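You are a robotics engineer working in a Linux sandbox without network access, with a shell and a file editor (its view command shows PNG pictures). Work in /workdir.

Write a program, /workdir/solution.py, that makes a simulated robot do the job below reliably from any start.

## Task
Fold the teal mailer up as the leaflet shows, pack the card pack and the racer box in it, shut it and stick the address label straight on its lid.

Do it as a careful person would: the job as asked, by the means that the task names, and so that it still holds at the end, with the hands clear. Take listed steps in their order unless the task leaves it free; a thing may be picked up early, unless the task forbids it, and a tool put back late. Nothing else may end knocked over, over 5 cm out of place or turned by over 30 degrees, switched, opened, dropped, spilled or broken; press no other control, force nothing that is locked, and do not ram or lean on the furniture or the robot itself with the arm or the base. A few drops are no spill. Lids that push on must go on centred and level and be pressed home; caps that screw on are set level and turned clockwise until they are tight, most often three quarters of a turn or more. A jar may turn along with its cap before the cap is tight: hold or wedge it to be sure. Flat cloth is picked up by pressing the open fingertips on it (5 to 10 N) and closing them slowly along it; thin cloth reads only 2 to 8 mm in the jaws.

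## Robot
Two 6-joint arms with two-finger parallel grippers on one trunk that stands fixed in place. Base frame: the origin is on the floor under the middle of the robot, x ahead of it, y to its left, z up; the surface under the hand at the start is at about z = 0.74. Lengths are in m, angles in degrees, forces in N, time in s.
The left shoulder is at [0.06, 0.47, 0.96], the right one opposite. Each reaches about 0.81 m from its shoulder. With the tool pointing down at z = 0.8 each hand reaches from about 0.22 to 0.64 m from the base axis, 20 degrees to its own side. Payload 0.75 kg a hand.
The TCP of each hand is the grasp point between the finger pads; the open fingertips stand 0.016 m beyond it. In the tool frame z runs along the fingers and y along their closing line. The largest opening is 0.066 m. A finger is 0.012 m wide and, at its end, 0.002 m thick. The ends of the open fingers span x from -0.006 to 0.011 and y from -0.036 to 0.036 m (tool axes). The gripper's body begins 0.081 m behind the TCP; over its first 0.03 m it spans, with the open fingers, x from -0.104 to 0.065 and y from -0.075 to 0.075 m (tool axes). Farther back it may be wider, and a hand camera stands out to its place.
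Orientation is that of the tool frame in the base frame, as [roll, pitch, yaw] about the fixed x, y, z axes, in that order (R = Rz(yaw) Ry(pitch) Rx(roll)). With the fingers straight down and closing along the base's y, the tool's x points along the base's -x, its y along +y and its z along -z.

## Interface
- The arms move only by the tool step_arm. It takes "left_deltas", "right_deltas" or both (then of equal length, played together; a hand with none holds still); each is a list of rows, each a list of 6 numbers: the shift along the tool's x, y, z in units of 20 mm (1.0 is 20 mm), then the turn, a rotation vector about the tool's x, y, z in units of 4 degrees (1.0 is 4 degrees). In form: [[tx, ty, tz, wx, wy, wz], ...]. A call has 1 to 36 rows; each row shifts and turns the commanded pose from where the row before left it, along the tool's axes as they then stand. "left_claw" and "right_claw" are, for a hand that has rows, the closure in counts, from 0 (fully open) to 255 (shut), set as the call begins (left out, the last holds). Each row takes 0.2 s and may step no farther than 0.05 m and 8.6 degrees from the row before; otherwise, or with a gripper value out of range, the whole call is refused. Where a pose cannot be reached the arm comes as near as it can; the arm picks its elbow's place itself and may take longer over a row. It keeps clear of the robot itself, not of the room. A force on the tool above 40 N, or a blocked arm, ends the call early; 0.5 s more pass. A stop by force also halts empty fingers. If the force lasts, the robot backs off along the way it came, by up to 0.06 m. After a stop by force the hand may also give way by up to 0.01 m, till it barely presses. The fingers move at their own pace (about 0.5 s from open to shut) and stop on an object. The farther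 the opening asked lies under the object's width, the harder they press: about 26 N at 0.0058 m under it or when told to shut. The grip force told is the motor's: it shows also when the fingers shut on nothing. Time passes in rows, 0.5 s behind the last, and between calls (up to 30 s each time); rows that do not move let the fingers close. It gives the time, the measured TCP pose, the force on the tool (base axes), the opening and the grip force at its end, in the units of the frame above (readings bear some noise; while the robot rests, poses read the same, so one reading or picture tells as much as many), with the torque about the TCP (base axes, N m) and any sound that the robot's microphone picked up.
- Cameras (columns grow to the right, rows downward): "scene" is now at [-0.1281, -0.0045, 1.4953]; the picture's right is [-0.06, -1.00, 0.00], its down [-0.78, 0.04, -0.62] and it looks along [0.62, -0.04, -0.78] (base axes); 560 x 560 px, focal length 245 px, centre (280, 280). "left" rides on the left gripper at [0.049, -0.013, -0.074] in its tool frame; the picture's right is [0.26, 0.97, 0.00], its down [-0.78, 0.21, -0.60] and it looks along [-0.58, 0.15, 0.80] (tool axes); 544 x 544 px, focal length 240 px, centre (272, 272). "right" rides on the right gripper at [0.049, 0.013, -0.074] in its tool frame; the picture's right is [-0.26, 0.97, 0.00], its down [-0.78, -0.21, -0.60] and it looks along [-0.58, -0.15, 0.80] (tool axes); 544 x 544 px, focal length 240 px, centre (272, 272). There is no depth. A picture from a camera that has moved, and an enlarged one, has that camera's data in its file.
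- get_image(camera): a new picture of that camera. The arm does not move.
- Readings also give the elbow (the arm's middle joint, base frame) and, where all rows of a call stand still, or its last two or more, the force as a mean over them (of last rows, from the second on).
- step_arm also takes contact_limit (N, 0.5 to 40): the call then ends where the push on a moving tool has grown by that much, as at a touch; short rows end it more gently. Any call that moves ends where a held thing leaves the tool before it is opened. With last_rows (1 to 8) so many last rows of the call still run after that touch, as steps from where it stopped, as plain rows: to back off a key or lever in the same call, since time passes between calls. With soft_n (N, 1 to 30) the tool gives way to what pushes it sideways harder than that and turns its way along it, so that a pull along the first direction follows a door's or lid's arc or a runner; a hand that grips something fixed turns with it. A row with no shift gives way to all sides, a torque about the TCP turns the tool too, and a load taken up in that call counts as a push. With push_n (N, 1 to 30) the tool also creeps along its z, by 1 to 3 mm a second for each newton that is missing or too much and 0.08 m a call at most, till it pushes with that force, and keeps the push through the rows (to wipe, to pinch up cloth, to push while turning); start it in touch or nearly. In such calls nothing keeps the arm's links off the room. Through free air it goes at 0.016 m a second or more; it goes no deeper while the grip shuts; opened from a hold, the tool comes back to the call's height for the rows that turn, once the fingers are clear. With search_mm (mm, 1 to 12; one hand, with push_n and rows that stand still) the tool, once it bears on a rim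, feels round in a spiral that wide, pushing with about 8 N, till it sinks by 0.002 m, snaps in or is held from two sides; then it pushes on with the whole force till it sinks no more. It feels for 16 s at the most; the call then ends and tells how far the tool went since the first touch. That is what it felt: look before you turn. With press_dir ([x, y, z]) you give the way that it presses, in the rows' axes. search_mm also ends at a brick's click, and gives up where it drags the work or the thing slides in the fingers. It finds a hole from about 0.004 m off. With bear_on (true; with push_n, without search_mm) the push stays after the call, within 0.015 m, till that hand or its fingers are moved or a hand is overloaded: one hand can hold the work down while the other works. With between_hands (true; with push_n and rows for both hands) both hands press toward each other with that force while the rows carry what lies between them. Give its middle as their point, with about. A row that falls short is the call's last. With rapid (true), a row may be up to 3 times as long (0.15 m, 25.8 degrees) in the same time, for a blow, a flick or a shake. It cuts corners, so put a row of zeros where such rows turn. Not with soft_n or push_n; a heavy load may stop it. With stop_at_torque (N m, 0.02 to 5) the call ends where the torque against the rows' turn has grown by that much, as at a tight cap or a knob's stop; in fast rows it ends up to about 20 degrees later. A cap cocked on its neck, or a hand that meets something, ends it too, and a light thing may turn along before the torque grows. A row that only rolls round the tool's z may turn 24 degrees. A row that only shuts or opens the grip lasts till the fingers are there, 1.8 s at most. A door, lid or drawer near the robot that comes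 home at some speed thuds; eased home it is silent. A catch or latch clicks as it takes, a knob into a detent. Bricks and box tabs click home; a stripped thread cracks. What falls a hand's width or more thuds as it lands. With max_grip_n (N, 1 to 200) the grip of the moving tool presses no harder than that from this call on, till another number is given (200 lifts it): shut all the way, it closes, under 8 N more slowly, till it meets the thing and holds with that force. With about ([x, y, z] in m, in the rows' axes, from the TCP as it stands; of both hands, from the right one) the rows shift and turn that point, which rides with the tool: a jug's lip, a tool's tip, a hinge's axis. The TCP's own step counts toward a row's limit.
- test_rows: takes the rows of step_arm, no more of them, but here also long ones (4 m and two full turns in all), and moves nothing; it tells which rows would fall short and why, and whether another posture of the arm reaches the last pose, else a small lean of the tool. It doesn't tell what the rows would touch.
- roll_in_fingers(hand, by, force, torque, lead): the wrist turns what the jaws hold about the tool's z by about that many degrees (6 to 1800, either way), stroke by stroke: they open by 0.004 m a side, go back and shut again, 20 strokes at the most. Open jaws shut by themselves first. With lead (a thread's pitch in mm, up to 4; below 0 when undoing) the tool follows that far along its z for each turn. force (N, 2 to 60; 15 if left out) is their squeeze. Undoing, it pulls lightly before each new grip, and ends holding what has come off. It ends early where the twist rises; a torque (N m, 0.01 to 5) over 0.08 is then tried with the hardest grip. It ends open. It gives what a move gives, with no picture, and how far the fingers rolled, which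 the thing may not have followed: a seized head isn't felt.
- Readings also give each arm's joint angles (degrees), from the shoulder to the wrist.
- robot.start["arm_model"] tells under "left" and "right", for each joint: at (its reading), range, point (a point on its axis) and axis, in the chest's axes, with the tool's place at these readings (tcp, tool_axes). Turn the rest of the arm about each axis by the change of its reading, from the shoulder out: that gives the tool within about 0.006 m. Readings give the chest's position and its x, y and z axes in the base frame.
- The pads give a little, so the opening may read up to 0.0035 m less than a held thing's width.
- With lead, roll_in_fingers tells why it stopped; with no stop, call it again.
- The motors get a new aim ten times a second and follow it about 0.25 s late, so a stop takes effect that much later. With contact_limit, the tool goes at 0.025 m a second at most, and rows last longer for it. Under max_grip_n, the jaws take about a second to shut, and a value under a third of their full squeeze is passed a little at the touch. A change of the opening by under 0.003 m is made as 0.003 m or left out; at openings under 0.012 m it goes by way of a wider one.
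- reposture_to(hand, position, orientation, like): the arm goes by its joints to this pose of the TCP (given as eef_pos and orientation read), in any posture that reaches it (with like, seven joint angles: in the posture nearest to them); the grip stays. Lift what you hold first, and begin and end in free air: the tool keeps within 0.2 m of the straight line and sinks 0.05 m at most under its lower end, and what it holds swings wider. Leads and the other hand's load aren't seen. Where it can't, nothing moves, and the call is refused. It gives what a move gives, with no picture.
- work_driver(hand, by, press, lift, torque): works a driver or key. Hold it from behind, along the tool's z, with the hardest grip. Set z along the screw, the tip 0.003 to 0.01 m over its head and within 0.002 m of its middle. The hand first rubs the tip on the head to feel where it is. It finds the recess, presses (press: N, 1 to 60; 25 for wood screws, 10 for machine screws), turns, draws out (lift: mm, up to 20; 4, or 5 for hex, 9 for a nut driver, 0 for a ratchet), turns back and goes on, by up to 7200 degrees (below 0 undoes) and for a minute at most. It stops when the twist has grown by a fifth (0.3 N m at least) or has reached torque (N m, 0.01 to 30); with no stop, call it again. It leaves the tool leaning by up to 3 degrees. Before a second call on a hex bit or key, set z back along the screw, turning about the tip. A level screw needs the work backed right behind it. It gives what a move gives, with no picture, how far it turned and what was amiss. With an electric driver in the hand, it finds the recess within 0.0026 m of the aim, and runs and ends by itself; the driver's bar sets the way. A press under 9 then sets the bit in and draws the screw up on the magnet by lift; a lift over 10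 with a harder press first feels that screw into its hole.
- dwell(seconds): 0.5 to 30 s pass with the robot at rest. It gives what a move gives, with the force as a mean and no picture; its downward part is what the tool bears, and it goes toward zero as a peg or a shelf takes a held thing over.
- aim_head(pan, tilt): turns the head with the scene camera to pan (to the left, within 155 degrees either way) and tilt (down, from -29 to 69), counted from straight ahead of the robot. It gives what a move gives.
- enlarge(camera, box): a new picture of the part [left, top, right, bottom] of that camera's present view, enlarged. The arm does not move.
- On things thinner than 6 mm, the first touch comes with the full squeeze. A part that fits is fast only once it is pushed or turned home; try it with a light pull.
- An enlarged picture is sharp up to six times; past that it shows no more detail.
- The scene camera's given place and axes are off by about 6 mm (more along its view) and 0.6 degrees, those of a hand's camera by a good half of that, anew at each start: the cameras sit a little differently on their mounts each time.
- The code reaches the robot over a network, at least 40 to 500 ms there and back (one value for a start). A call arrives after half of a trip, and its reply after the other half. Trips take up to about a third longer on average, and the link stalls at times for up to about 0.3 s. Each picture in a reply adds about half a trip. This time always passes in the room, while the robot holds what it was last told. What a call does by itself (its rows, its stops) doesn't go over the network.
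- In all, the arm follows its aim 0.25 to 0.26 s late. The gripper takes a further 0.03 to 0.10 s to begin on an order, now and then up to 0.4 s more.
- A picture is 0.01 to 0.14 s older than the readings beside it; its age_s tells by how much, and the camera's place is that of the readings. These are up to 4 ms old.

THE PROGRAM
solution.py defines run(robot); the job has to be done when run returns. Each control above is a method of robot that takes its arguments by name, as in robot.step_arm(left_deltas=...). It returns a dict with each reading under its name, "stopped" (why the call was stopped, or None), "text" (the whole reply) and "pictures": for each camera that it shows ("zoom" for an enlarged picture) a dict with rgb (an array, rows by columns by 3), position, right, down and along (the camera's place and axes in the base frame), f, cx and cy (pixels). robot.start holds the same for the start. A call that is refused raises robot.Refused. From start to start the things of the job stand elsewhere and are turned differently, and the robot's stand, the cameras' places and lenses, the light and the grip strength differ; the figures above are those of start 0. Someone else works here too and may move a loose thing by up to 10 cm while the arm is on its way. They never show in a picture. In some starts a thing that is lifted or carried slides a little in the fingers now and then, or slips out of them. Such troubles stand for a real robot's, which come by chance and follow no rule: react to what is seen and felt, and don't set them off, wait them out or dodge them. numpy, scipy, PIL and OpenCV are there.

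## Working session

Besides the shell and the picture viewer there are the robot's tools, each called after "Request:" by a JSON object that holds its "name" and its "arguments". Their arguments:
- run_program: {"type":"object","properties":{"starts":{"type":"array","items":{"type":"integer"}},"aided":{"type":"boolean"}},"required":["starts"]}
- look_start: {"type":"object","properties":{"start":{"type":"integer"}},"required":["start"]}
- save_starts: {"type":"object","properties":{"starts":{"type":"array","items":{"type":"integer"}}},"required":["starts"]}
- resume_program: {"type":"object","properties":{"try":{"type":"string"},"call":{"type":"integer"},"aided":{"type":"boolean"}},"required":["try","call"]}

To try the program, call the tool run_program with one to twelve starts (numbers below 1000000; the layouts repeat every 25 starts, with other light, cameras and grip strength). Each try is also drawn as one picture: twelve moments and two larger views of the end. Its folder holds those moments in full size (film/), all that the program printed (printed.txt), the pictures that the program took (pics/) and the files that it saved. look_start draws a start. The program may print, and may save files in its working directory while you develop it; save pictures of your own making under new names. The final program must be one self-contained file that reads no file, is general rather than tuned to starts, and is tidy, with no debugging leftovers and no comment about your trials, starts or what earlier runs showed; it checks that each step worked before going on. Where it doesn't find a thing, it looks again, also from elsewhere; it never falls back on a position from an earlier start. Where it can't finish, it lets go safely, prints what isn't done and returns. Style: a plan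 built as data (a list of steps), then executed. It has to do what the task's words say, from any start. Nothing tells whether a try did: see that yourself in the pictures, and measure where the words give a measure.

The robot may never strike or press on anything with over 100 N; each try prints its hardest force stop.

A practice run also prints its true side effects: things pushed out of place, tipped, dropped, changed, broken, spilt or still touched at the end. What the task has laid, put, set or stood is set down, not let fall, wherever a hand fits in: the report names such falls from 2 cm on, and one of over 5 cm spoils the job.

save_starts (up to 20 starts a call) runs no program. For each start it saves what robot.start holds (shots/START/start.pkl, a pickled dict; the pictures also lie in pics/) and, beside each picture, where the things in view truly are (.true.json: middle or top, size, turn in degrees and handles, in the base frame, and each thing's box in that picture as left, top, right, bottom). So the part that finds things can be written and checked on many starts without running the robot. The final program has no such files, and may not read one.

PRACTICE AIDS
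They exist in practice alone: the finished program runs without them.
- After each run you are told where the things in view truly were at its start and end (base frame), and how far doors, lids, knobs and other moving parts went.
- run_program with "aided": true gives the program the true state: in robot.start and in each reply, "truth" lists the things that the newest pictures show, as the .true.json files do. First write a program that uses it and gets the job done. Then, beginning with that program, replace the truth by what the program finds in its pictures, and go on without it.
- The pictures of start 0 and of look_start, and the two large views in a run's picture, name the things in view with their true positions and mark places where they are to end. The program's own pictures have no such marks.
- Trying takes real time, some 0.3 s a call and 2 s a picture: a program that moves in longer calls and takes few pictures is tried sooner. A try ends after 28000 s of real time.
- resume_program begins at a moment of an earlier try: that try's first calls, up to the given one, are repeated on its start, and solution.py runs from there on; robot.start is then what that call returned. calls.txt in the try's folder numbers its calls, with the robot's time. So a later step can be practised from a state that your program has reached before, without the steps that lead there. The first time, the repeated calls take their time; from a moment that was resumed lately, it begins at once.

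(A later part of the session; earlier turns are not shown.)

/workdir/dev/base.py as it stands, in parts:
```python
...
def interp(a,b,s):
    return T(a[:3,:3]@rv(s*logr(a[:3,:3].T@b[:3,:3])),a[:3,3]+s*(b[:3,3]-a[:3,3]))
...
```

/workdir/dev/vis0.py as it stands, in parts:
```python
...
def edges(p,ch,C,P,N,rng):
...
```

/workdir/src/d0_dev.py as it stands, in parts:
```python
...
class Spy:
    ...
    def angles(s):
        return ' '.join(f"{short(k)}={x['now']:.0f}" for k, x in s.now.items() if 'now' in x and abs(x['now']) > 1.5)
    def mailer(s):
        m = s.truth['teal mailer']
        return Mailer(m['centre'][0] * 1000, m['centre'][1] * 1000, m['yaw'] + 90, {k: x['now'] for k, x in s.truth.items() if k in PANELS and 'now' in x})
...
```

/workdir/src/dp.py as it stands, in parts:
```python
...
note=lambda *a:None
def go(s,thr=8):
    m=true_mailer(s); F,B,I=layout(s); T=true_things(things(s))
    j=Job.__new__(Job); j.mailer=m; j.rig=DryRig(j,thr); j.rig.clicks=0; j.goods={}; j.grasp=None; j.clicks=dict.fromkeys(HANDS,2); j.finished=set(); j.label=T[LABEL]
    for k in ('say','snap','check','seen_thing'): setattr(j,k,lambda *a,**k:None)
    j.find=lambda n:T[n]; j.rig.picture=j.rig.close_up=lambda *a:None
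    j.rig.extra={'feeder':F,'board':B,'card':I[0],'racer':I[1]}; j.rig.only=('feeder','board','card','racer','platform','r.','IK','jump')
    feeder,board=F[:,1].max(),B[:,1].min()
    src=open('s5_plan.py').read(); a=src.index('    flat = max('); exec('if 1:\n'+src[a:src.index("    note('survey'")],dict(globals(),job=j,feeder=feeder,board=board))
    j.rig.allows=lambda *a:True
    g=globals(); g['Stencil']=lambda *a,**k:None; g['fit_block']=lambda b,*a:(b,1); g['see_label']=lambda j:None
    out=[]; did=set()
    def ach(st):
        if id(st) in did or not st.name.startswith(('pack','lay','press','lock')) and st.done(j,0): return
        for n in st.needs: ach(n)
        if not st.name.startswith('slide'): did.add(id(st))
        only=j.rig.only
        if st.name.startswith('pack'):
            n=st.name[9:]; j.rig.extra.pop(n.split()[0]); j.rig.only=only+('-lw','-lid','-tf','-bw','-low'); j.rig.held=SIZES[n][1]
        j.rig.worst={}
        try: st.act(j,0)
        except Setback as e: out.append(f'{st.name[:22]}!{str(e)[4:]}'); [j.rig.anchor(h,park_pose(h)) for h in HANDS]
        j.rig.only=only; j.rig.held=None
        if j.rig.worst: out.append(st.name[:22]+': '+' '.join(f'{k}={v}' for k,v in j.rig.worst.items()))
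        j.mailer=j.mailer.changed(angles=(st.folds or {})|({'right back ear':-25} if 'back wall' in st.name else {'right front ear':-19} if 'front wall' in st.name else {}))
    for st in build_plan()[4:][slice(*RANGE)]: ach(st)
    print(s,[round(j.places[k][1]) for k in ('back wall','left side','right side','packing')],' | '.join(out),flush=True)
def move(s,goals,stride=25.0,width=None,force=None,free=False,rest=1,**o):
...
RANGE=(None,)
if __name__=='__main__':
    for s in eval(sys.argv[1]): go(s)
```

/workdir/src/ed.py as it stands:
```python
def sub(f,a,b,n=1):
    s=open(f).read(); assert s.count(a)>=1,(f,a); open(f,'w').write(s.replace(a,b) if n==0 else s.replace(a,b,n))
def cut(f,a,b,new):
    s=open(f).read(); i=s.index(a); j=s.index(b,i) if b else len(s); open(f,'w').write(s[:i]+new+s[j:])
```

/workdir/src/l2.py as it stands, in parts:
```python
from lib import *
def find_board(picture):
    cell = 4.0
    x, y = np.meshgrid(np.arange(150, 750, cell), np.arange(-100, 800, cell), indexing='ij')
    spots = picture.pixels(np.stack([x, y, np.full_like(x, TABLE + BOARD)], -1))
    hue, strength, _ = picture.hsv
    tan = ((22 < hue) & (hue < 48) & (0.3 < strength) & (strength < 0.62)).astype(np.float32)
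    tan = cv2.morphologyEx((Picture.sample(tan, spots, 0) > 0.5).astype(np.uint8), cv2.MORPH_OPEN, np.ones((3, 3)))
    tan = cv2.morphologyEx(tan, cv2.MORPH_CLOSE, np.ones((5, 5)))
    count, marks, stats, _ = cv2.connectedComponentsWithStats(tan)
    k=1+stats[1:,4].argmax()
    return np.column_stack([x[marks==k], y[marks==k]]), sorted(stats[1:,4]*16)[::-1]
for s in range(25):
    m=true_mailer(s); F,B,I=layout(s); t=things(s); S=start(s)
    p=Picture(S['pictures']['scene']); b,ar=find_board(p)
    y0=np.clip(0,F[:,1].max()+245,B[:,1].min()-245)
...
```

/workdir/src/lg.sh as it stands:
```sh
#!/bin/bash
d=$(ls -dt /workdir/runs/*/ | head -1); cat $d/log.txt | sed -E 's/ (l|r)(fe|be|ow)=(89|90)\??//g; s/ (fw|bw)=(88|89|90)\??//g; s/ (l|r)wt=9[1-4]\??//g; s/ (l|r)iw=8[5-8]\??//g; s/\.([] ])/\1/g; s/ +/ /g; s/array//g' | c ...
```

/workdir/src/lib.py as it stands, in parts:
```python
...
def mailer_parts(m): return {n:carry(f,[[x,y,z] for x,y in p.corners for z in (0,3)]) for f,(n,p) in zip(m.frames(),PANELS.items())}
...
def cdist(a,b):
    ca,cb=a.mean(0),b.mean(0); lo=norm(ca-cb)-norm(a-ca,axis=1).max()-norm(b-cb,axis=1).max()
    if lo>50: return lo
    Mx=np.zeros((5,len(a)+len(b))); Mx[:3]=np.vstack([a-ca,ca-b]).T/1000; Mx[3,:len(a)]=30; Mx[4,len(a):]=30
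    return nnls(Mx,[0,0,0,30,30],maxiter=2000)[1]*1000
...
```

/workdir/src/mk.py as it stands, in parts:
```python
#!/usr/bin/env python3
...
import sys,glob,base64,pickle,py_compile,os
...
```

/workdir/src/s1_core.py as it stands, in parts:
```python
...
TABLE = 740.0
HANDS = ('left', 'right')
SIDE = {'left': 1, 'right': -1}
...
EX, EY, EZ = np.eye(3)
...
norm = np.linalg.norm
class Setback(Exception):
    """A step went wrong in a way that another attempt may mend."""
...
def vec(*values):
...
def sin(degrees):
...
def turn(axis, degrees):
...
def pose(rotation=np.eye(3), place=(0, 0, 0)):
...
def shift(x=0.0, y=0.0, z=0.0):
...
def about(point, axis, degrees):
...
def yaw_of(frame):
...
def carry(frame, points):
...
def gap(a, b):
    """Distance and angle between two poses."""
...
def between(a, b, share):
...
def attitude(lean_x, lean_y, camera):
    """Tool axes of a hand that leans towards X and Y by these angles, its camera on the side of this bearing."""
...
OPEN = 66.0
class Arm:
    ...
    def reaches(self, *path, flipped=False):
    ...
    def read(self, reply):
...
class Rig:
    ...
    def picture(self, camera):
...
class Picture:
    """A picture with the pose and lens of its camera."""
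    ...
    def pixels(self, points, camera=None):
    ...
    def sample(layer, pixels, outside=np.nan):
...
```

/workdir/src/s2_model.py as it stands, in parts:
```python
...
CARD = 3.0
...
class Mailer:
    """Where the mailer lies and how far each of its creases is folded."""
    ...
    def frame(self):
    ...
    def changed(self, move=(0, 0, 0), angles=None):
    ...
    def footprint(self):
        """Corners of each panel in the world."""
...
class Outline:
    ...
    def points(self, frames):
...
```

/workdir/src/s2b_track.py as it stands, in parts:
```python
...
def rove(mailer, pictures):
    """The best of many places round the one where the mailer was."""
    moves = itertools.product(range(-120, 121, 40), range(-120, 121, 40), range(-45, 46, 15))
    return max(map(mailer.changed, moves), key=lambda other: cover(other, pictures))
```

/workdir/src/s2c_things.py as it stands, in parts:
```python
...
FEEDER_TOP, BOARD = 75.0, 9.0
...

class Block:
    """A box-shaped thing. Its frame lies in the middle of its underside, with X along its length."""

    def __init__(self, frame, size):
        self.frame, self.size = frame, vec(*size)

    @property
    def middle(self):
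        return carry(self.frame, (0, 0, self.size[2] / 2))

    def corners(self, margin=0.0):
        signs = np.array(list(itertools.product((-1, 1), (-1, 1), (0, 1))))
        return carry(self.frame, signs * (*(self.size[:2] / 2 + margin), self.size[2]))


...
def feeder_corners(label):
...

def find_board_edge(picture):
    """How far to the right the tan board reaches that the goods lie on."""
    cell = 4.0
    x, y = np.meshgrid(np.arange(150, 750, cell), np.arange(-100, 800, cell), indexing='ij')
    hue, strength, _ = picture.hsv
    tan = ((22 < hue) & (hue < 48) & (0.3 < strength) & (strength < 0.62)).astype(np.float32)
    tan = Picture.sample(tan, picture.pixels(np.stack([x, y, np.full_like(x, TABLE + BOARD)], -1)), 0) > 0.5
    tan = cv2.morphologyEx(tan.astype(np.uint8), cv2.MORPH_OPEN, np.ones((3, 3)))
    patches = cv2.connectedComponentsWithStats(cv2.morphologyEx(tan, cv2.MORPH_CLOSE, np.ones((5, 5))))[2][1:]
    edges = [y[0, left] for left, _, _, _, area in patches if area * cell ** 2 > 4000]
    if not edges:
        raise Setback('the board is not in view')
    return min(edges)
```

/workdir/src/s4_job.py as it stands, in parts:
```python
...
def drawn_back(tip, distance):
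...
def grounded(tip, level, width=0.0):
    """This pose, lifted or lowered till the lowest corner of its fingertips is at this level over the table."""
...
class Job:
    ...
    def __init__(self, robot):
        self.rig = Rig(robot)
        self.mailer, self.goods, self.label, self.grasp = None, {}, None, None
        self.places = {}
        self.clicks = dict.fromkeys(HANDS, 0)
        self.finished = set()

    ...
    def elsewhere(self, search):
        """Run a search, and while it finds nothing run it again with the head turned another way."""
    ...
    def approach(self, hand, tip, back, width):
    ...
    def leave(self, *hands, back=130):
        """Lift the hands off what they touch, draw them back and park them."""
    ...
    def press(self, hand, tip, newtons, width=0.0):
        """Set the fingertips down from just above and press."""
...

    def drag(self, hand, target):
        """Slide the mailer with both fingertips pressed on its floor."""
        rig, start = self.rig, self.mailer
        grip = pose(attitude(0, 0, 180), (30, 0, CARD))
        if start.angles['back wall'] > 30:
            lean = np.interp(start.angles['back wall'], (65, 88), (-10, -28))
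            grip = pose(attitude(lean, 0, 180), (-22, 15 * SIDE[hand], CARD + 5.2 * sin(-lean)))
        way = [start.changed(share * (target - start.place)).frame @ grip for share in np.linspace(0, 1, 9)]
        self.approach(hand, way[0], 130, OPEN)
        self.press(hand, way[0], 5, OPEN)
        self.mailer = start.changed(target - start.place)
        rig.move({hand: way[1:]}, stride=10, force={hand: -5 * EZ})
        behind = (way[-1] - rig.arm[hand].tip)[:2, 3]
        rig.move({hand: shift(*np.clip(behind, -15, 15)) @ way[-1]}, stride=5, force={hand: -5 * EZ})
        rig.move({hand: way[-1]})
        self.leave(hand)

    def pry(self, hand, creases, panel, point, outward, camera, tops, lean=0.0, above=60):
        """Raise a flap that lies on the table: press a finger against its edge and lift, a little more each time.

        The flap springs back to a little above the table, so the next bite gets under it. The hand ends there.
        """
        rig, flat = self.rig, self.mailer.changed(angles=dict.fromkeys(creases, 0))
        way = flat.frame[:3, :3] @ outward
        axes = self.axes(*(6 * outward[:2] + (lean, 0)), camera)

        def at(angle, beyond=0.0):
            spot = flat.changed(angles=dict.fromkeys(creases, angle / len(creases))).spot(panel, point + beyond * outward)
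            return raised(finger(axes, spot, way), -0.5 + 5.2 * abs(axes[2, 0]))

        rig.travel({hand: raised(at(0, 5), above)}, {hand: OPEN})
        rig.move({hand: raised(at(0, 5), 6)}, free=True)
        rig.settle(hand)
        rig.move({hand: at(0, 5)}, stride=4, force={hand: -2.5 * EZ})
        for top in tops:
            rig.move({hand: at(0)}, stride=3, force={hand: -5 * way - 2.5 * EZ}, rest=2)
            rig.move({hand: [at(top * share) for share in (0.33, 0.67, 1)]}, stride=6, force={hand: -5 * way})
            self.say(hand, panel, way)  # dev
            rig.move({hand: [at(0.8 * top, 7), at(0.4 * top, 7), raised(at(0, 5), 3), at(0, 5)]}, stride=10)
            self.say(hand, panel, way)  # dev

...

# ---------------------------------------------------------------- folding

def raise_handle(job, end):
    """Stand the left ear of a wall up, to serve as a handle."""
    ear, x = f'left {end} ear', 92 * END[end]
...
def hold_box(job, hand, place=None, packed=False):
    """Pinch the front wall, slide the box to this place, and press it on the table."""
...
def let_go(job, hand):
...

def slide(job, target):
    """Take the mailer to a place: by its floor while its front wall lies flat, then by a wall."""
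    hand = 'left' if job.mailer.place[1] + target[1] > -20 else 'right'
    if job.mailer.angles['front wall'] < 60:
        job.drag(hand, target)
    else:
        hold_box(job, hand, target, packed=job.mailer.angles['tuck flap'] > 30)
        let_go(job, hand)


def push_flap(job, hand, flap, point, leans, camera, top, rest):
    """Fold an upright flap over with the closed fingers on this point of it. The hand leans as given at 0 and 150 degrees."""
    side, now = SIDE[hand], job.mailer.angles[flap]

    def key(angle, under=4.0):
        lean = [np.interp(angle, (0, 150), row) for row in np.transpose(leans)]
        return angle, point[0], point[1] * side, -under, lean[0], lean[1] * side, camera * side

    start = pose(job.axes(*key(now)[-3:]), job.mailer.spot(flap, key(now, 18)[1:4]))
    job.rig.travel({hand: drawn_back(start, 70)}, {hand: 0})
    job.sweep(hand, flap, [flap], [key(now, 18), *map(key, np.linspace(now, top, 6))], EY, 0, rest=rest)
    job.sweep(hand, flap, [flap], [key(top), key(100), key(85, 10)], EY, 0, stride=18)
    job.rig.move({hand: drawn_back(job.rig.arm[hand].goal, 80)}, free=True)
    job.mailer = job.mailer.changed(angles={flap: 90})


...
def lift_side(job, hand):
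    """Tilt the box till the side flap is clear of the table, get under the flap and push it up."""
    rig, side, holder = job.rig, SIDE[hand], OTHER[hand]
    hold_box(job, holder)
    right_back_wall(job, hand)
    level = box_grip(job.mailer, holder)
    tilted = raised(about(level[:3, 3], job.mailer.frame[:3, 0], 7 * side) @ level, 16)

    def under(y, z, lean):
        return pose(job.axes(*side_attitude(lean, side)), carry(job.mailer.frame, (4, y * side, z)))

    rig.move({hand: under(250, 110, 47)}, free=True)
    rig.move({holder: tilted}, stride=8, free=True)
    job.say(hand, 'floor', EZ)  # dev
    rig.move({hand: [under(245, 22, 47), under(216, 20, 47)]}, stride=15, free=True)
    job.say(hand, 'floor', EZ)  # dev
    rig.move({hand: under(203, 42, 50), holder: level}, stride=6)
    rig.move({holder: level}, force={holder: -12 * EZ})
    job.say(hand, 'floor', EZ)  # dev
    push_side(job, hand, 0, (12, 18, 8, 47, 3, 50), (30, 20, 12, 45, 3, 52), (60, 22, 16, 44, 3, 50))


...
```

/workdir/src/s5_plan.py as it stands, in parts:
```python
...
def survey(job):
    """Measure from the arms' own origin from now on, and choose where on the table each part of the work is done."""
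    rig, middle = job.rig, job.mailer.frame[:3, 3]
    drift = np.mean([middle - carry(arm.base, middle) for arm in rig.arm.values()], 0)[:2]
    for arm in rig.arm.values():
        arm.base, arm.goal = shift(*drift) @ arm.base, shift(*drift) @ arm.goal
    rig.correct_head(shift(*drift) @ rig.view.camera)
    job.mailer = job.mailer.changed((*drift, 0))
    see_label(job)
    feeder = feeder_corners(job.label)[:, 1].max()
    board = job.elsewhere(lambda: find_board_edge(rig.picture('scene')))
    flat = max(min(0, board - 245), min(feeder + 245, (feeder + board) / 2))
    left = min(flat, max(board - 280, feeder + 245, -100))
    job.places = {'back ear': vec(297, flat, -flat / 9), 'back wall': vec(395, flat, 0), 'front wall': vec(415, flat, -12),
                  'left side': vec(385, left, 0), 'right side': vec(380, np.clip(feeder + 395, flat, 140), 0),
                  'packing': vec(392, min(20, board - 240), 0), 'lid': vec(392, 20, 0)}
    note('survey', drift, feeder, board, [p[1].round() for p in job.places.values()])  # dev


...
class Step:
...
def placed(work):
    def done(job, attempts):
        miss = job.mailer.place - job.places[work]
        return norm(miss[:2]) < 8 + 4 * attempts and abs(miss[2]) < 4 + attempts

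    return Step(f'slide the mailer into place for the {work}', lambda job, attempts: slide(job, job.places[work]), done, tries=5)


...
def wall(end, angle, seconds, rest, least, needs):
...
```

```bash
cd /workdir/src; python3 - <<'E'
from ed import *
sub('s5_plan.py',"vec(392, min(20, board - 240), 0)","vec(392, np.clip(board - 240, -10, 20), 0)")
sub('s5_plan.py',"board - 280, feeder + 245, -100","board - 265, feeder + 245, -100")
sub('s4_job.py',"under(250, 110, 47)","under(250, 110, 42)")
sub('s4_job.py',"[under(245, 22, 47), under(216, 20, 47)]","[under(243, 22, 41), under(216, 20, 41)]")
E
export OMP_NUM_THREADS=1; (python3 dp.py "range(0,25,2)" > /tmp/a.txt 2>&1 & python3 dp.py "range(1,25,2)" > /tmp/b.txt 2>&1; wait); cat /tmp/a.txt /tmp/b.txt | grep -v '^ *[~^]' | sort -s -n | grep ':\|!' | cut -c1-260 | head -30; python3 mk.py
```

```text
8 [-51, -71, 3, -10] take the label off its: r.f--platform=0 r.f--feeder=0 r.f+-feeder=0
10 [-73, -93, 16, -10] pack the card pack: l.d405-lw=0
11 [0, -14, 122, 11] pack the racer box: l.d405-lw=5
12 [-100, -100, 44, -10] fold the front wall: l.cube-board=5
13 [-1, -21, 109, 4] fold the front wall: l.cube-board=6
18 [-32, -52, 39, -10] fold the front wall: l.cube-board=8
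19 [-78, -79, 71, -10] fold the front wall: l.rail-card=7 l.cube-board=5
built
```

Request:
{"name": "run_program", "arguments": {"starts": [0,7,19], "aided": true}}

```text
start 0: the program ran to its end; ended at 222 s after 135 calls; force stops 0; side effects: none; picture: runs/076_start0/film.png
truly, at the start (base frame, m): teal mailer middle [0.286, -0.006, 0.741], turned -63.0 degrees; card pack middle [0.373, 0.294, 0.758], turned 17.0 degrees; teal mailer inside top [0.289, -0.004, 0.743], turned -63.0 degrees; racer box middle [0.342, 0.42, 0.76], turned 10.0 degrees; address label middle [0.338, -0.431, 0.815], turned -80.0 degrees; teal mailer left lid wing middle [0.394, 0.17, 0.741], turned to 0.0 degrees (shut 90.0, open 0.0); teal mailer left back ear middle [0.311, 0.137, 0.741], turned to 0.0 degrees (shut 90.0, open 0.0); teal mailer lid middle [0.442, 0.076, 0.741], turned to -0.0 degrees (shut 90.0, open 0.0); teal mailer back wall middle [0.365, 0.035, 0.741], turned to -0.0 degrees (shut 90.0, open 0.0); teal mailer tuck flap middle [0.517, 0.114, 0.741], turned to -0.0 degrees (shut 90.0, open 0.0); teal mailer left outer wall middle [0.228, 0.106, 0.741], turned to -0.0 degrees (shut 90.0, open 0.0); teal mailer left wall top middle [0.211, 0.138, 0.741], turned to 0.0 degrees (shut 90.0, open 0.0); teal mailer left inner wall middle [0.195, 0.169, 0.741], turned to 0.0 degrees (shut 90.0, open 0.0); order board middle [0.356, 0.362, 0.744], turned 14.0 degrees; teal mailer right lid wing middle [0.491, -0.018, 0.741], turned to 0.0 degrees (shut 90.0, open 0.0); teal mailer front wall middle [0.207, -0.047, 0.741], turned to 0.0 degrees (shut 90.0, open 0.0)
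truly, at the end (base frame, m): teal mailer middle [0.3, -0.031, 0.742], turned -71.0 degrees; card pack middle [0.373, 0.294, 0.758], turned 17.0 degrees; teal mailer inside top [0.303, -0.03, 0.743], turned -71.0 degrees; racer box middle [0.342, 0.42, 0.76], turned 10.0 degrees; address label middle [0.338, -0.431, 0.815], turned -80.0 degrees; order board middle [0.356, 0.362, 0.744], turned 14.0 degrees; label feeder middle [0.379, -0.424, 0.777], turned -80.0 degrees; teal mailer right inner wall middle [0.365, -0.217, 0.742], turned to -0.0 degrees (shut 90.0, open 0.0); teal mailer right wall top middle [0.353, -0.184, 0.742], turned to 0.0 degrees (shut 90.0, open 0.0); teal mailer right outer wall middle [0.341, -0.15, 0.742], turned to 0.0 degrees (shut 90.0, open 0.0); teal mailer right front ear middle [0.255, -0.169, 0.742], turned to 0.0 degrees (shut 90.0, open 0.0); teal mailer left lid wing middle [0.431, 0.127, 0.742], turned to 0.0 degrees (shut 90.0, open 0.0); teal mailer right back ear middle [0.42, -0.111, 0.742], turned to 0.0 degrees (shut 90.0, open 0.0); teal mailer left back ear middle [0.344, 0.106, 0.742], turned to 0.0 degrees (shut 90.0, open 0.0); teal mailer left inner wall middle [0.234, 0.155, 0.742], turned to -0.0 degrees (shut 90.0, open 0.0); teal mailer left wall top middle [0.246, 0.121, 0.742], turned to 0.0 degrees (shut 90.0, open 0.0)
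truly, parts that move: teal mailer left lid wing turns from 90 (shut) to 0 (open) degrees: 0 at the start, 0 to 0 on the way, 0 at the end; teal mailer left back ear turns from 90 (shut) to 0 (open) degrees: 0 at the start, 0 to 0 on the way, 0 at the end; teal mailer lid turns from 90 (shut) to 0 (open) degrees: -0 at the start, -0 to -0 on the way, -0 at the end; teal mailer back wall turns from 90 (shut) to 0 (open) degrees: -0 at the start, -0 to -0 on the way, -0 at the end; teal mailer tuck flap turns from 90 (shut) to 0 (open) degrees: -0 at the start, -0 to -0 on the way, 0 at the end; teal mailer left outer wall turns from 90 (shut) to 0 (open) degrees: -0 at the start, -0 to -0 on the way, 0 at the end; teal mailer left wall top turns from 90 (shut) to 0 (open) degrees: 0 at the start, 0 to 0 on the way, 0 at the end; teal mailer left inner wall turns from 90 (shut) to 0 (open) degrees: 0 at the start, 0 to 0 on the way, -0 at the end

start 7: the program ran to its end; ended at 290 s after 140 calls; force stops 0; side effects: none; picture: runs/076_start7/film.png
truly, at the start (base frame, m): teal mailer middle [0.35, 0.11, 0.741], turned -109.0 degrees; card pack middle [0.249, 0.447, 0.758], turned -76.0 degrees; teal mailer inside top [0.354, 0.109, 0.743], turned -109.0 degrees; racer box middle [0.376, 0.472, 0.76], turned -83.0 degrees; address label middle [0.321, -0.366, 0.815], turned -58.0 degrees; teal mailer right outer wall middle [0.31, -0.009, 0.741], turned to -0.0 degrees (shut 90.0, open 0.0); teal mailer right front ear middle [0.231, 0.029, 0.741], turned to -0.0 degrees (shut 90.0, open 0.0); teal mailer right wall top middle [0.299, -0.043, 0.741], turned to 0.0 degrees (shut 90.0, open 0.0); teal mailer right inner wall middle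 [0.288, -0.077, 0.741], turned to 0.0 degrees (shut 90.0, open 0.0); teal mailer right back ear middle [0.397, -0.027, 0.741], turned to 0.0 degrees (shut 90.0, open 0.0); teal mailer front wall middle [0.266, 0.138, 0.741], turned to 0.0 degrees (shut 90.0, open 0.0); order board middle [0.317, 0.46, 0.744], turned -79.0 degrees; teal mailer back wall middle [0.435, 0.082, 0.741], turned to -0.0 degrees (shut 90.0, open 0.0); teal mailer left inner wall middle [0.413, 0.297, 0.741], turned to 0.0 degrees (shut 90.0, open 0.0); teal mailer left wall top middle [0.402, 0.263, 0.741], turned to 0.0 degrees (shut 90.0, open 0.0); teal mailer left front ear middle [0.304, 0.247, 0.741], turned to -0.0 degrees (shut 90.0, open 0.0)
truly, at the end (base frame, m): teal mailer middle [0.309, 0.005, 0.742], turned -100.0 degrees; card pack middle [0.249, 0.447, 0.758], turned -76.0 degrees; teal mailer inside top [0.313, 0.005, 0.743], turned -100.0 degrees; racer box middle [0.376, 0.472, 0.76], turned -83.0 degrees; address label middle [0.321, -0.366, 0.815], turned -58.0 degrees; label feeder middle [0.357, -0.344, 0.777], turned -58.0 degrees; teal mailer left inner wall middle [0.345, 0.199, 0.742], turned to -0.0 degrees (shut 90.0, open 0.0); teal mailer left wall top middle [0.339, 0.165, 0.742], turned to 0.0 degrees (shut 90.0, open 0.0); teal mailer right inner wall middle [0.274, -0.189, 0.742], turned to -0.0 degrees (shut 90.0, open 0.0); order board middle [0.317, 0.46, 0.744], turned -79.0 degrees; teal mailer right back ear middle [0.375, -0.124, 0.742], turned to 0.0 degrees (shut 90.0, open 0.0); teal mailer right wall top middle [0.28, -0.154, 0.742], turned to -0.0 degrees (shut 90.0, open 0.0); teal mailer left outer wall middle [0.332, 0.129, 0.742],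 turned to 0.0 degrees (shut 90.0, open 0.0); teal mailer right lid wing middle [0.464, -0.131, 0.742], turned to 0.0 degrees (shut 90.0, open 0.0); teal mailer left back ear middle [0.416, 0.103, 0.742], turned to 0.0 degrees (shut 90.0, open 0.0); teal mailer right outer wall middle [0.287, -0.119, 0.742], turned to 0.0 degrees (shut 90.0, open 0.0)
truly, parts that move: teal mailer right outer wall turns from 90 (shut) to 0 (open) degrees: -0 at the start, -0 to -0 on the way, 0 at the end; teal mailer right front ear turns from 90 (shut) to 0 (open) degrees: -0 at the start, -0 to -0 on the way, 0 at the end; teal mailer right wall top turns from 90 (shut) to 0 (open) degrees: 0 at the start, 0 to 0 on the way, -0 at the end; teal mailer right inner wall turns from 90 (shut) to 0 (open) degrees: 0 at the start, 0 to 0 on the way, -0 at the end; teal mailer right back ear turns from 90 (shut) to 0 (open) degrees: 0 at the start, 0 to 0 on the way, 0 at the end; teal mailer front wall turns from 90 (shut) to 0 (open) degrees: 0 at the start, 0 to 0 on the way, 0 at the end; teal mailer back wall turns from 90 (shut) to 0 (open) degrees: -0 at the start, -0 to -0 on the way, -0 at the end; teal mailer left inner wall turns from 90 (shut) to 0 (open) degrees: 0 at the start, 0 to 0 on the way, -0 at the end

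start 19: the program ran to its end; ended at 198 s after 97 calls; force stops 0; side effects: none; picture: runs/076_start19/film.png
truly, at the start (base frame, m): teal mailer middle [0.38, -0.087, 0.741], turned -150.0 degrees; card pack middle [0.326, 0.238, 0.758], turned 2.0 degrees; teal mailer inside top [0.382, -0.09, 0.743], turned -150.0 degrees; racer box middle [0.329, 0.368, 0.76], turned -5.0 degrees; address label middle [0.321, -0.386, 0.815], turned -105.0 degrees; teal mailer right outer wall middle [0.27, -0.149, 0.741], turned to -0.0 degrees (shut 90.0, open 0.0); teal mailer right back ear middle [0.323, -0.22, 0.741], turned to 0.0 degrees (shut 90.0, open 0.0); teal mailer right wall top middle [0.239, -0.167, 0.741], turned to 0.0 degrees (shut 90.0, open 0.0); teal mailer right inner wall middle [0.209, -0.185, 0.741], turned to 0.0 degrees (shut 90.0, open 0.0); teal mailer back wall middle [0.424, -0.164, 0.741], turned to -0.0 degrees (shut 90.0, open 0.0); teal mailer right front ear middle [0.236, -0.068, 0.741], turned to -0.0 degrees (shut 90.0, open 0.0); teal mailer right lid wing middle [0.375, -0.293, 0.741], turned to 0.0 degrees (shut 90.0, open 0.0); teal mailer left front ear middle [0.436, 0.046, 0.741], turned to -0.0 degrees (shut 90.0, open 0.0); teal mailer front wall middle [0.336, -0.01, 0.741], turned to 0.0 degrees (shut 90.0, open 0.0); teal mailer lid middle [0.467, -0.24, 0.741], turned to -0.0 degrees (shut 90.0, open 0.0); order board middle [0.328, 0.308, 0.744], turned -1.0 degrees
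truly, at the end (base frame, m): teal mailer middle [0.358, -0.069, 0.742], turned -147.0 degrees; card pack middle [0.326, 0.238, 0.758], turned 2.0 degrees; teal mailer inside top [0.36, -0.072, 0.743], turned -147.0 degrees; racer box middle [0.329, 0.368, 0.76], turned -5.0 degrees; address label middle [0.321, -0.386, 0.815], turned -105.0 degrees; label feeder middle [0.361, -0.397, 0.777], turned -105.0 degrees; teal mailer right lid wing middle [0.365, -0.275, 0.742], turned to 0.0 degrees (shut 90.0, open 0.0); order board middle [0.328, 0.308, 0.744], turned -1.0 degrees; teal mailer lid middle [0.454, -0.217, 0.741], turned to 0.0 degrees (shut 90.0, open 0.0); teal mailer right back ear middle [0.309, -0.205, 0.742], turned to 0.0 degrees (shut 90.0, open 0.0); teal mailer tuck flap middle [0.499, -0.287, 0.741], turned to 0.0 degrees (shut 90.0, open 0.0); teal mailer back wall middle [0.406, -0.144, 0.742], turned to -0.0 degrees (shut 90.0, open 0.0); teal mailer right outer wall middle [0.252, -0.137, 0.742], turned to 0.0 degrees (shut 90.0, open 0.0); teal mailer right wall top middle [0.222, -0.157, 0.742], turned to 0.0 degrees (shut 90.0, open 0.0); teal mailer left lid wing middle [0.543, -0.16, 0.742], turned to 0.0 degrees (shut 90.0, open 0.0); teal mailer right inner wall middle [0.192, -0.176, 0.742], turned to -0.0 degrees (shut 90.0, open 0.0)
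truly, parts that move: teal mailer right outer wall turns from 90 (shut) to 0 (open) degrees: -0 at the start, -0 to -0 on the way, 0 at the end; teal mailer right back ear turns from 90 (shut) to 0 (open) degrees: 0 at the start, 0 to 0 on the way, 0 at the end; teal mailer right wall top turns from 90 (shut) to 0 (open) degrees: 0 at the start, 0 to 0 on the way, 0 at the end; teal mailer right inner wall turns from 90 (shut) to 0 (open) degrees: 0 at the start, 0 to 0 on the way, -0 at the end; teal mailer back wall turns from 90 (shut) to 0 (open) degrees: -0 at the start, -0 to -0 on the way, -0 at the end; teal mailer right front ear turns from 90 (shut) to 0 (open) degrees: -0 at the start, -0 to -0 on the way, 0 at the end; teal mailer right lid wing turns from 90 (shut) to 0 (open) degrees: 0 at the start, 0 to 0 on the way, 0 at the end; teal mailer left front ear turns from 90 (shut) to 0 (open) degrees: -0 at the start, -0 to -0 on the way, 0 at the end
```

```bash
cd /workdir/runs; for s in 0 7 19; do echo "#### $s"; cut -c1-170 076_start$s/log.txt | sed -E 's/\.([] ])/\1/g; s/ +/ /g'; done; ls -l --time-style=full-iso 076_*/log.txt 076_*/pics/*0*_scene.png | head -8 | cut -c30-
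```

```text
#### 0
== 0 t0 r0 find the flat mailer #0.0
== 8 t9 r10 measure the left arm #0.0
left 11 [0.4 1.2 0.7 0.8 0.6 1.4 0.8 0.7 0.5 0.6 0.8] [ 1.69 0.57 -0.14 -0.61 -3.6 -1.67] [ 0.7 -3.2 4.8] 0.6
== 32 t62 r70 measure the right arm #0.0
right 11 [0.5 0.7 0.6 0.7 0.5 0.5 0.5 0.7 0.9 0.9 0.4] [ 0.45 -0.05 0.08 0.86 -3.38 -1.25] [ 1.9 -0.6 4.5] 0.6
== 56 t112 r127 find the board and the feeder #0.0
 thing 58 addre [ 337 -434 815] 9 err [-3.4 -1.1 0 ] -1.1
survey [17.79 3.4 ] -360.62096766781923 216.0 [np.float64(-29.0), np.float64(-29.0), np.float64(-29.0), np.float64(-49.0), np.float64(34.0), np.float64(-10.0), np.float6
 quality False 0.99
look 62 [288 -9 27] [ 2 -3 -0] 
== 62 t112 r132 slide the mailer into place for the back ear #0.0
 check 0.5 0.0 102 98
 jump 69 teal mailer [ -3 -25 0] -1 tilt 0
 quality False 0.99
look 76 [286 -37 26] [ 2 -3 -1] 
== 76 t133 r167 slide the mailer into place for the back ear #1.0
 check 0.5 0.0 105 101
 quality False 0.99
look 88 [299 -37 24] [ 2 -3 -1] 
== 88 t152 r198 slide the mailer into place for the back ear #2.0
 check 0.4 0.0 117 115
 quality False 1.0
look 103 [294 -40 23] [ 2 -3 -0] 
== 103 t175 r230 slide the mailer into place for the back ear #3.0
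 check 0.4 0.0 109 108
 quality False 0.99
look 118 [293 -40 21] [ 1 -3 -1] 
== 118 t197 r264 slide the mailer into place for the back ear #4.0
 check 0.3 0.0 107 105
 quality False 0.99
look 133 [302 -34 19] [ 2 -3 -0] riw=4/-0
GAVE UP could not slide the mailer into place for the back ear
#### 7
== 0 t0 r0 find the flat mailer #0.0
== 8 t11 r14 measure the left arm #0.0
left 11 [0.5 0.5 0.7 1.2 1 1 0.3 0.5 0.7 0.7 0.4] [-0.1 0.02 0.13 2.55 0.15 -4.16] [ 0.6 -0.4 0.6] 0.5
== 33 t79 r88 measure the right arm #0.0
right 11 [0.4 0.5 0.8 0.4 0.3 0.6 0.4 0.5 0.8 0.3 0.4] [ 0.85 -0.01 -0.1 -1.45 1.13 1.37] [-2.7 -1.5 -0.9] 0.3
== 57 t138 r152 find the board and the feeder #0.0
 thing 59 addre [ 315 -369 815] 32 err [-0.1 -1.3 0 ] -0.5
survey [ 6.98 -2.72] -265.79448982948685 376.0 [np.float64(0.0), np.float64(0.0), np.float64(0.0), np.float64(0.0), np.float64(129.0), np.float64(20.0), np.float64(20.0)]
 quality False 0.97
look 63 [344 108 -19] [-6 -2 0] 
== 63 t138 r161 slide the mailer into place for the back ear #0.0
 check 0.2 0.0 166 165
 jump 71 teal mailer [-21 -86 0] 7 tilt 0
 jump 72 teal mailer [-12 -9 0] 0 tilt 0
 quality False 0.99
look 78 [310 13 -12] [-7 -2 -0] 
== 78 t171 r210 slide the mailer into place for the back ear #1.0
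 check 0.3 0.0 144 142
 quality False 0.99
look 93 [311 7 -12] [-7 -2 0] 
== 93 t199 r249 slide the mailer into place for the back ear #2.0
 check 0.2 0.0 138 137
 quality False 0.98
look 108 [309 7 -12] [-7 -2 -1] 
== 108 t228 r287 slide the mailer into place for the back ear #3.0
 check 0.3 0.0 139 138
 quality False 0.98
look 123 [301 6 -11] [-7 -1 0] 
== 123 t256 r330 slide the mailer into place for the back ear #4.0
 check 0.4 0.0 131 128
 quality False 0.98
look 138 [302 3 -10] [-7 -2 -0] riw=4/-0
GAVE UP could not slide the mailer into place for the back ear
#### 19
== 0 t0 r0 find the flat mailer #0.0
== 8 t9 r10 measure the left arm #0.0
left 11 [0.4 0.6 0.6 0.5 0.5 0.7 0.4 0.6 0.9 0.2 0.3] [ 0.82 -0.26 -0.42 0.68 0.33 2.77] [-0.5 -0.6 -6.3] 0.5
== 32 t60 r69 measure the right arm #0.0
right 11 [0.4 0.8 0.5 0.3 0.8 0.5 0.3 0.7 0.3 0.4 0.8] [ 0.43 0.73 -0.26 -0.59 0.62 1.59] [0.5 2.8 0.2] 0.7
== 59 t132 r146 find the board and the feeder #0.0
 thing 61 addre [ 318 -390 815] -15 err [ 3.2 -1.7 0 ] -0.0
survey [ 6.77 11.86] -328.6446334128207 168.0 [np.float64(-77.0), np.float64(-77.0), np.float64(-77.0), np.float64(-84.0), np.float64(66.0), np.float64(-10.0), np.float64
 quality False 0.98
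look 65 [374 -89 -60] [-6 -2 0] 
== 65 t132 r151 slide the mailer into place for the back ear #0.0
 check 0.2 0.0 172 172
 jump 73 teal mailer [-23 16 1] 3 tilt 0
 quality False 0.15
 quality False 0.15
 quality True 0.16
 quality True 0.16
 quality False 0.18
 quality False 0.18
 quality True 0.16
 quality True 0.16
 quality False 0.17
 quality False 0.17
 quality True 0.14
 quality True 0.14
 quality False 0.15
 quality False 0.15
 quality True 0.15
 quality True 0.15
GAVE UP the mailer is not in view
78 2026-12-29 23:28:51.982030395 +0000 076_start0/log.txt
34 1970-01-01 00:00:00.000000000 +0000 076_start0/pics/000_scene.png
61 1970-01-01 00:00:00.000000000 +0000 076_start0/pics/008_scene.png
68 1970-01-01 00:00:00.000000000 +0000 076_start0/pics/071_scene.png
29 1970-01-01 00:00:00.000000000 +0000 076_start0/pics/073_scene.png
98 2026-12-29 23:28:10.055790013 +0000 076_start19/log.txt
72 1970-01-01 00:00:00.000000000 +0000 076_start19/pics/000_scene.png
69 1970-01-01 00:00:00.000000000 +0000 076_start19/pics/008_scene.png
```

```bash
cd /workdir/src; python3 - <<'E'
from ed import *
f='s2c_things.py'
cut(f,"def find_board_edge","",'''def find_board(picture):
    """The outline on the table of the tan board that the goods lie on."""
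    cell = 4.0
    x, y = np.meshgrid(np.arange(150, 750, cell), np.arange(-100, 800, cell), indexing='ij')
    hue, strength, _ = picture.hsv
    tan = ((22 < hue) & (hue < 48) & (0.3 < strength) & (strength < 0.62)).astype(np.float32)
    tan = Picture.sample(tan, picture.pixels(np.stack([x, y, np.full_like(x, TABLE + BOARD)], -1)), 0) > 0.5
    tan = cv2.morphologyEx(tan.astype(np.uint8), cv2.MORPH_OPEN, np.ones((3, 3)))
    patches, sizes = cv2.connectedComponentsWithStats(cv2.morphologyEx(tan, cv2.MORPH_CLOSE, np.ones((5, 5))))[1:3]
    board = (patches > 0) & (sizes[patches, cv2.CC_STAT_AREA] * cell ** 2 > 4000)
    if not board.any():
        raise Setback('the board is not in view')
    return outline_of(np.column_stack([x[board], y[board]]))
''')
sub(f,'''class Block:''','''def outline_of(points):
    """The convex outline of points, seen from above."""
    return cv2.convexHull(np.float32(points[:, :2]))[:, 0]


class Block:''')
sub('s2b_track.py',"range(-45, 46, 15)","range(-60, 61, 15)")
f='s4_job.py'
cut(f,"    def drag(self, hand, target):","    def pry(","")
cut(f,"def slide(job, target):","def push_flap(","")
sub(f,"""        self.places = {}
""","""        self.places, self.obstacles = {}, []
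""")
sub(f,"\n\n# ---------------------------------------------------------------- folding\n",'''

# ---------------------------------------------------------------- moving the mailer about

EDGES = [(f'{hand} {panel}', vec(x, y * side, 0), vec(out_x, out_y * side, 0)) for hand, side in SIDE.items()
         for panel, x, y, out_x, out_y in (('inner wall', 52, 205, 1, 0), ('inner wall', -52, 205, -1, 0),
                                           ('wing', 190, 138.2, 0, 1), ('front ear', -85, 142.5, 0, 1))]
SHARES = np.linspace(0, 1, 7)


def drags(job, target):
    """Ways to slide the mailer straight with the fingertips pressed on its floor, which hardly lets it turn."""
    start = job.mailer
    for hand, part in itertools.product(HANDS, (1, 0.5)):
        grip = pose(attitude(0, 0, 180), (30, 0, CARD))
        if start.angles['back wall'] > 30:
            lean = np.interp(start.angles['back wall'], (65, 88), (-10, -28))
            grip = pose(attitude(lean, 0, 180), (-22, 15 * SIDE[hand], CARD + 5.2 * sin(-lean)))
        stages = [start.changed(share * part * (target - start.place) * (1, 1, 0)) for share in SHARES]
        yield hand, stages, [mailer.frame @ grip for mailer in stages], OPEN, 6


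def pushes(job, target):
    """Ways to turn the mailer with a fingertip on the table against one of its edges."""
    start, angle = job.mailer, np.clip(target[2] - job.mailer.place[2], -25, 25)
    middle, spread = (45 * EX, 140) if start.angles['back wall'] < 30 else (15 * EX, 115)
    for (panel, point, outward), hand in itertools.product(EDGES, HANDS):
        lever = np.cross(outward, point - middle)[2]
        if lever * angle <= 0 or start.spot(panel, point)[2] > TABLE + 6:
            continue
        pivot = middle + np.cross(outward, EZ) * spread ** 2 / lever
        frames = [start.frame @ about(pivot, EZ, share * angle) for share in SHARES]
        spots = [carry(start.frame, point + 12 * outward)] + [carry(frame, point + 4 * outward) for frame in frames]
        axes = attitude(15 * (min(spot[0] for spot in spots) < 275), 15 * SIDE[hand], 180)
        if all(spot[0] > 235 and cv2.pointPolygonTest(outline, spot[:2], True) < -margin
               for spot in spots for outline, margin in job.obstacles):
            yield (hand, [Mailer(*frame[:2, 3], yaw_of(frame), start.angles) for frame in frames],
                   [grounded(pose(axes, spot), 0) for spot in spots], 0, 1.5)


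def best_shove(job, target):
    """The drag or push within reach that brings the mailer nearest to a place without running it into something."""
    def cost(shove):
        hand, stages, way = shove[:3]
        miss = stages[-1].place - target
        overlap = max(sum(cv2.intersectConvexConvex(outline_of(corners), outline)[0] for corners in mailer.footprint()
                          for outline, _ in job.obstacles) for mailer in stages[1:])
        return norm(miss[:2]) + 8 * max(abs(miss[2]) - 1.5, 0) + overlap / 20 - SIDE[hand] * way[0][1, 3] / 1000

    for shove in sorted([*drags(job, target), *pushes(job, target)], key=cost):
        hand, _, way = shove[:3]
        if job.rig.arm[hand].reaches(drawn_back(way[0], 110), *way, shift(15, -15 * SIDE[hand]) @ way[-1]):
            return shove
    raise Setback('the mailer is out of reach')


def slide(job, target):
    """Take the mailer towards a place: by shoves while its front wall lies flat, then by a wall."""
    rig = job.rig
    if job.mailer.angles['front wall'] > 60:
        hand = 'left' if job.mailer.place[1] + target[1] > -20 else 'right'
        hold_box(job, hand, target, packed=job.mailer.angles['tuck flap'] > 30)
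        return let_go(job, hand)
    hand, stages, way, width, newtons = best_shove(job, target)
    note('  shove', hand, width, way[0][:3, 3].round(), stages[-1].place.round())  # dev
    job.approach(hand, way[0], 110, width)
    job.press(hand, way[0], newtons, width)
    job.mailer = stages[-1]
    rig.move({hand: way[1:]}, stride=8, force={hand: -newtons * EZ})
    behind = np.clip((way[-1] - rig.arm[hand].tip)[:2, 3], -15, 15)
    rig.move({hand: shift(*behind) @ way[-1]}, stride=4, force={hand: -newtons * EZ})
    note('  behind', behind, (way[-1] - rig.arm[hand].tip)[:3, 3])  # dev
    rig.move({hand: way[-1] if width else between(way[-1], way[-2], 8 / max(gap(way[-1], way[-2])[0], 0.1))})
    job.leave(hand, back=110)


# ---------------------------------------------------------------- folding
''')
f='s5_plan.py'
cut(f,"    feeder = feeder_corners","    flat = max","""    job.obstacles = [(outline_of(feeder_corners(job.label)), 50), (job.elsewhere(lambda: find_board(rig.picture('scene'))), 20)]
    feeder, board = job.obstacles[0][0][:, 1].max(), job.obstacles[1][0][:, 1].min()
""")
sub(f,"[p[1].round() for p","[int(p[1]) for p")
sub(f,"""        return norm(miss[:2]) < 8 + 4 * attempts and abs(miss[2]) < 4 + attempts
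""","""        slack = max(1, attempts / 3)
        return norm(miss[:2]) < 9 * slack and abs(miss[2]) < 3.5 * slack
""")
sub(f,"done, tries=5)","done, tries=12)")
sub('dp.py',"    j.rig.allows=","    j.obstacles=[(outline_of(F),50),(outline_of(B),20)]\n    j.rig.allows=")
sub('dp.py',"""        try: st.act(j,0)
""","""        try:
            st.act(j,0); n=1
            while st.name.startswith('slide') and not st.done(j,n) and n<12: st.act(j,0); n+=1
            if n>1: out.append(f'{n}x')
""")
E
cat > l5.py <<'E'
exec(open('dp.py').read().split("if __name__")[0])
old=best_shove
def best_shove(job,t):
    r=old(job,t); cl=min(cdist(v,job.rig.extra[k]) for m in r[1][1:] for v in mailer_parts(m).values() for k in ('board','feeder'))
    print(f"{r[0][0]}{'D' if r[3] else 'P'}{r[1][-1].place.round().astype(int)}{'' if cl>3 else '!'+str(round(cl))}".replace('  ',' '),end=' '); return r
RANGE=(0,3)
for s in eval(sys.argv[1]): go(s)
E
export OMP_NUM_THREADS=1; (python3 l5.py "range(0,25,2)" > /tmp/a.txt 2>&1 & python3 l5.py "range(1,25,2)" > /tmp/b.txt 2>&1; wait); cat /tmp/a.txt /tmp/b.txt | grep -v '^ *[~^]' | sed 's/slide the mailer into/sl/g; s/  */ /g' | cut -c1-330 | head -30
```

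```text
rP[244 1 4] lD[297 -35 4] rD[395 -35 4] rP[391 -34 0] lP[404 -32 -12] rD[415 -35 -12] 0 [-35, -55, 41, -10] 2x | 2x | 2x
lD[297 -33 -3] rP[297 -22 4] rD[297 -33 4] rD[395 -33 4] rP[391 -32 0] lP[405 -30 -12] rD[415 -33 -12] 2 [-33, -53, 88, -10] 3x | 2x | 2x
rD[297 -39 7] rD[395 -39 7] rP[387 -38 0] lP[401 -36 -12] rD[415 -39 -12] 4 [-39, -49, 101, -10] 2x | 2x
rP[ 300 -102 26] rP[265 -96 7] rD[297 -60 7] rD[395 -60 7] rP[387 -59 0] lP[401 -57 -12] rD[415 -60 -12] 6 [-60, -80, -50, -10] 3x | 2x | 2x
rD[297 -51 16]!0 lP[300 -67 6] rD[297 -51 6] rD[395 -51 6] rP[389 -50 0] lP[402 -48 -12] rD[415 -51 -12] 8 [-51, -71, 3, -10] 3x | 2x | 2x
rP[324 -77 8] rD[297 -73 8] rD[395 -73 8] rP[386 -72 0] rD[395 -73 0] lP[409 -72 -12] 10 [-73, -93, 16, -10] 2x | sl : r.rail-feeder=0 | 3x | sl : r.rail-feeder=3
rD[ 297 -100 8] rD[ 395 -100 8] rP[386 -99 0] rD[ 395 -100 0] lP[409 -99 -12] 12 [-100, -100, 44, -10] 3x | fold the front wall: l.cube-board=6
lP[298 -60 12] rP[285 -56 5] rD[297 -43 5] rD[395 -43 5] rP[390 -42 0] lP[403 -40 -12] rD[415 -43 -12] 14 [-43, -63, 40, -10] 3x | sl : r.rail-feeder=1 | 2x | 2x
lP[ 275 -187 -21]!0 rD[297 -45 -21]!0 lP[253 -58 4] rD[297 -45 4] rD[395 -45 4] rP[390 -44 0] lP[404 -43 -12] rD[415 -45 -12] 16 [-45, -65, 62, -10] 4x | 2x | 2x
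rP[248 -8 6] rD[297 -32 6] rD[395 -32 6] rP[388 -31 0] lP[402 -29 -12] rD[415 -32 -12] 18 [-32, -52, 39, -10] 2x | 2x | 2x | fold the front wall: l.cube-board=8
lP[254 87 0] lD[297 0 0] lD[395 0 0] lP[409 2 -12] 20 [0, 0, 140, 20] 2x
lP[ 294 -124 -24]!0 lP[ 249 -135 1]!0 rD[297 -39 1] rD[395 -39 1] lP[410 -37 -12] 22 [-39, -49, 101, -10] 3x
rP[323 -49 5] rD[297 -42 5] rD[395 -42 5] rP[390 -41 0] lP[403 -39 -12] rD[415 -42 -12] 24 [-42, -62, 74, -10] 2x | sl : r.rail-feeder=0 | 2x | 2x
rP[340 -52 10] rP[337 -18 0] rD[297 0 0] lD[395 0 0] lP[409 2 -12] 1 [0, -12, 25, 13] 3x | sl : r.rail-feeder=0
rP[290 61 -7]!0 lD[297 0 -7]!0 rP[298 11 0] lD[297 0 0] lD[395 0 0] lP[409 2 -12] 3 [0, 0, 106, 20] 4x | sl : r.rail-feeder=0
rP[302 -21 8] rP[289 -16 0] rD[297 0 0] lD[395 0 0] lP[409 2 -12] 5 [0, 0, 73, 20] 3x
lP[339 46 0] lD[297 0 0] lD[395 0 0] lP[409 2 -12] 7 [0, 0, 133, 20] 2x
lP[319 -51 4] rD[297 -34 4] rD[395 -34 4] rP[391 -33 0] lP[404 -32 -12] rD[415 -34 -12] 9 [-34, -54, 48, -10] 2x | 2x | 2x
rP[318 84 0]!0 lD[297 0 0] lD[395 0 0] lP[409 2 -12] 11 [0, -14, 122, 11] 2x
lD[297 -1 0] rD[395 -1 0] lP[409 1 -12] 13 [-1, -21, 109, 4] fold the front wall: l.cube-board=6
lP[ 345 -116 1] rD[297 -46 1] rP[297 -39 5] rD[395 -46 5] rP[389 -45 0] lP[403 -43 -12] rD[415 -46 -12] 15 [-46, -66, 46, -10] 3x | sl : l.IK1=1 | 2x | 2x
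lD[297 0 -1] lD[395 0 -1] lP[408 1 -12] 17 [0, 0, 121, 20] 
lP[ 318 -144 -35]!0 rP[ 272 -146 -10]!0 lP[ 241 -161 9]!0 rD[297 -78 9]!0 rD[395 -78 9] rP[385 -77 0] rD[395 -78 0] lP[409 -76 -12] 19 [-78, -79, 71, -10] 4x | 3x | sl : r.rail-feeder=0 | fold the front wall: l.rail-card=6 l.cube-board=5
lP[287 -60 6] rD[297 -57 6] rD[395 -57 6] rP[388 -55 0] lP[402 -54 -12] rD[415 -57 -12] 21 [-57, -77, 24, -10] 2x | 2x | 2x
lP[370 37 0] lD[297 0 0] lD[395 0 0] lP[409 2 -12] 23 [0, 0, 114, 20] 2x
```

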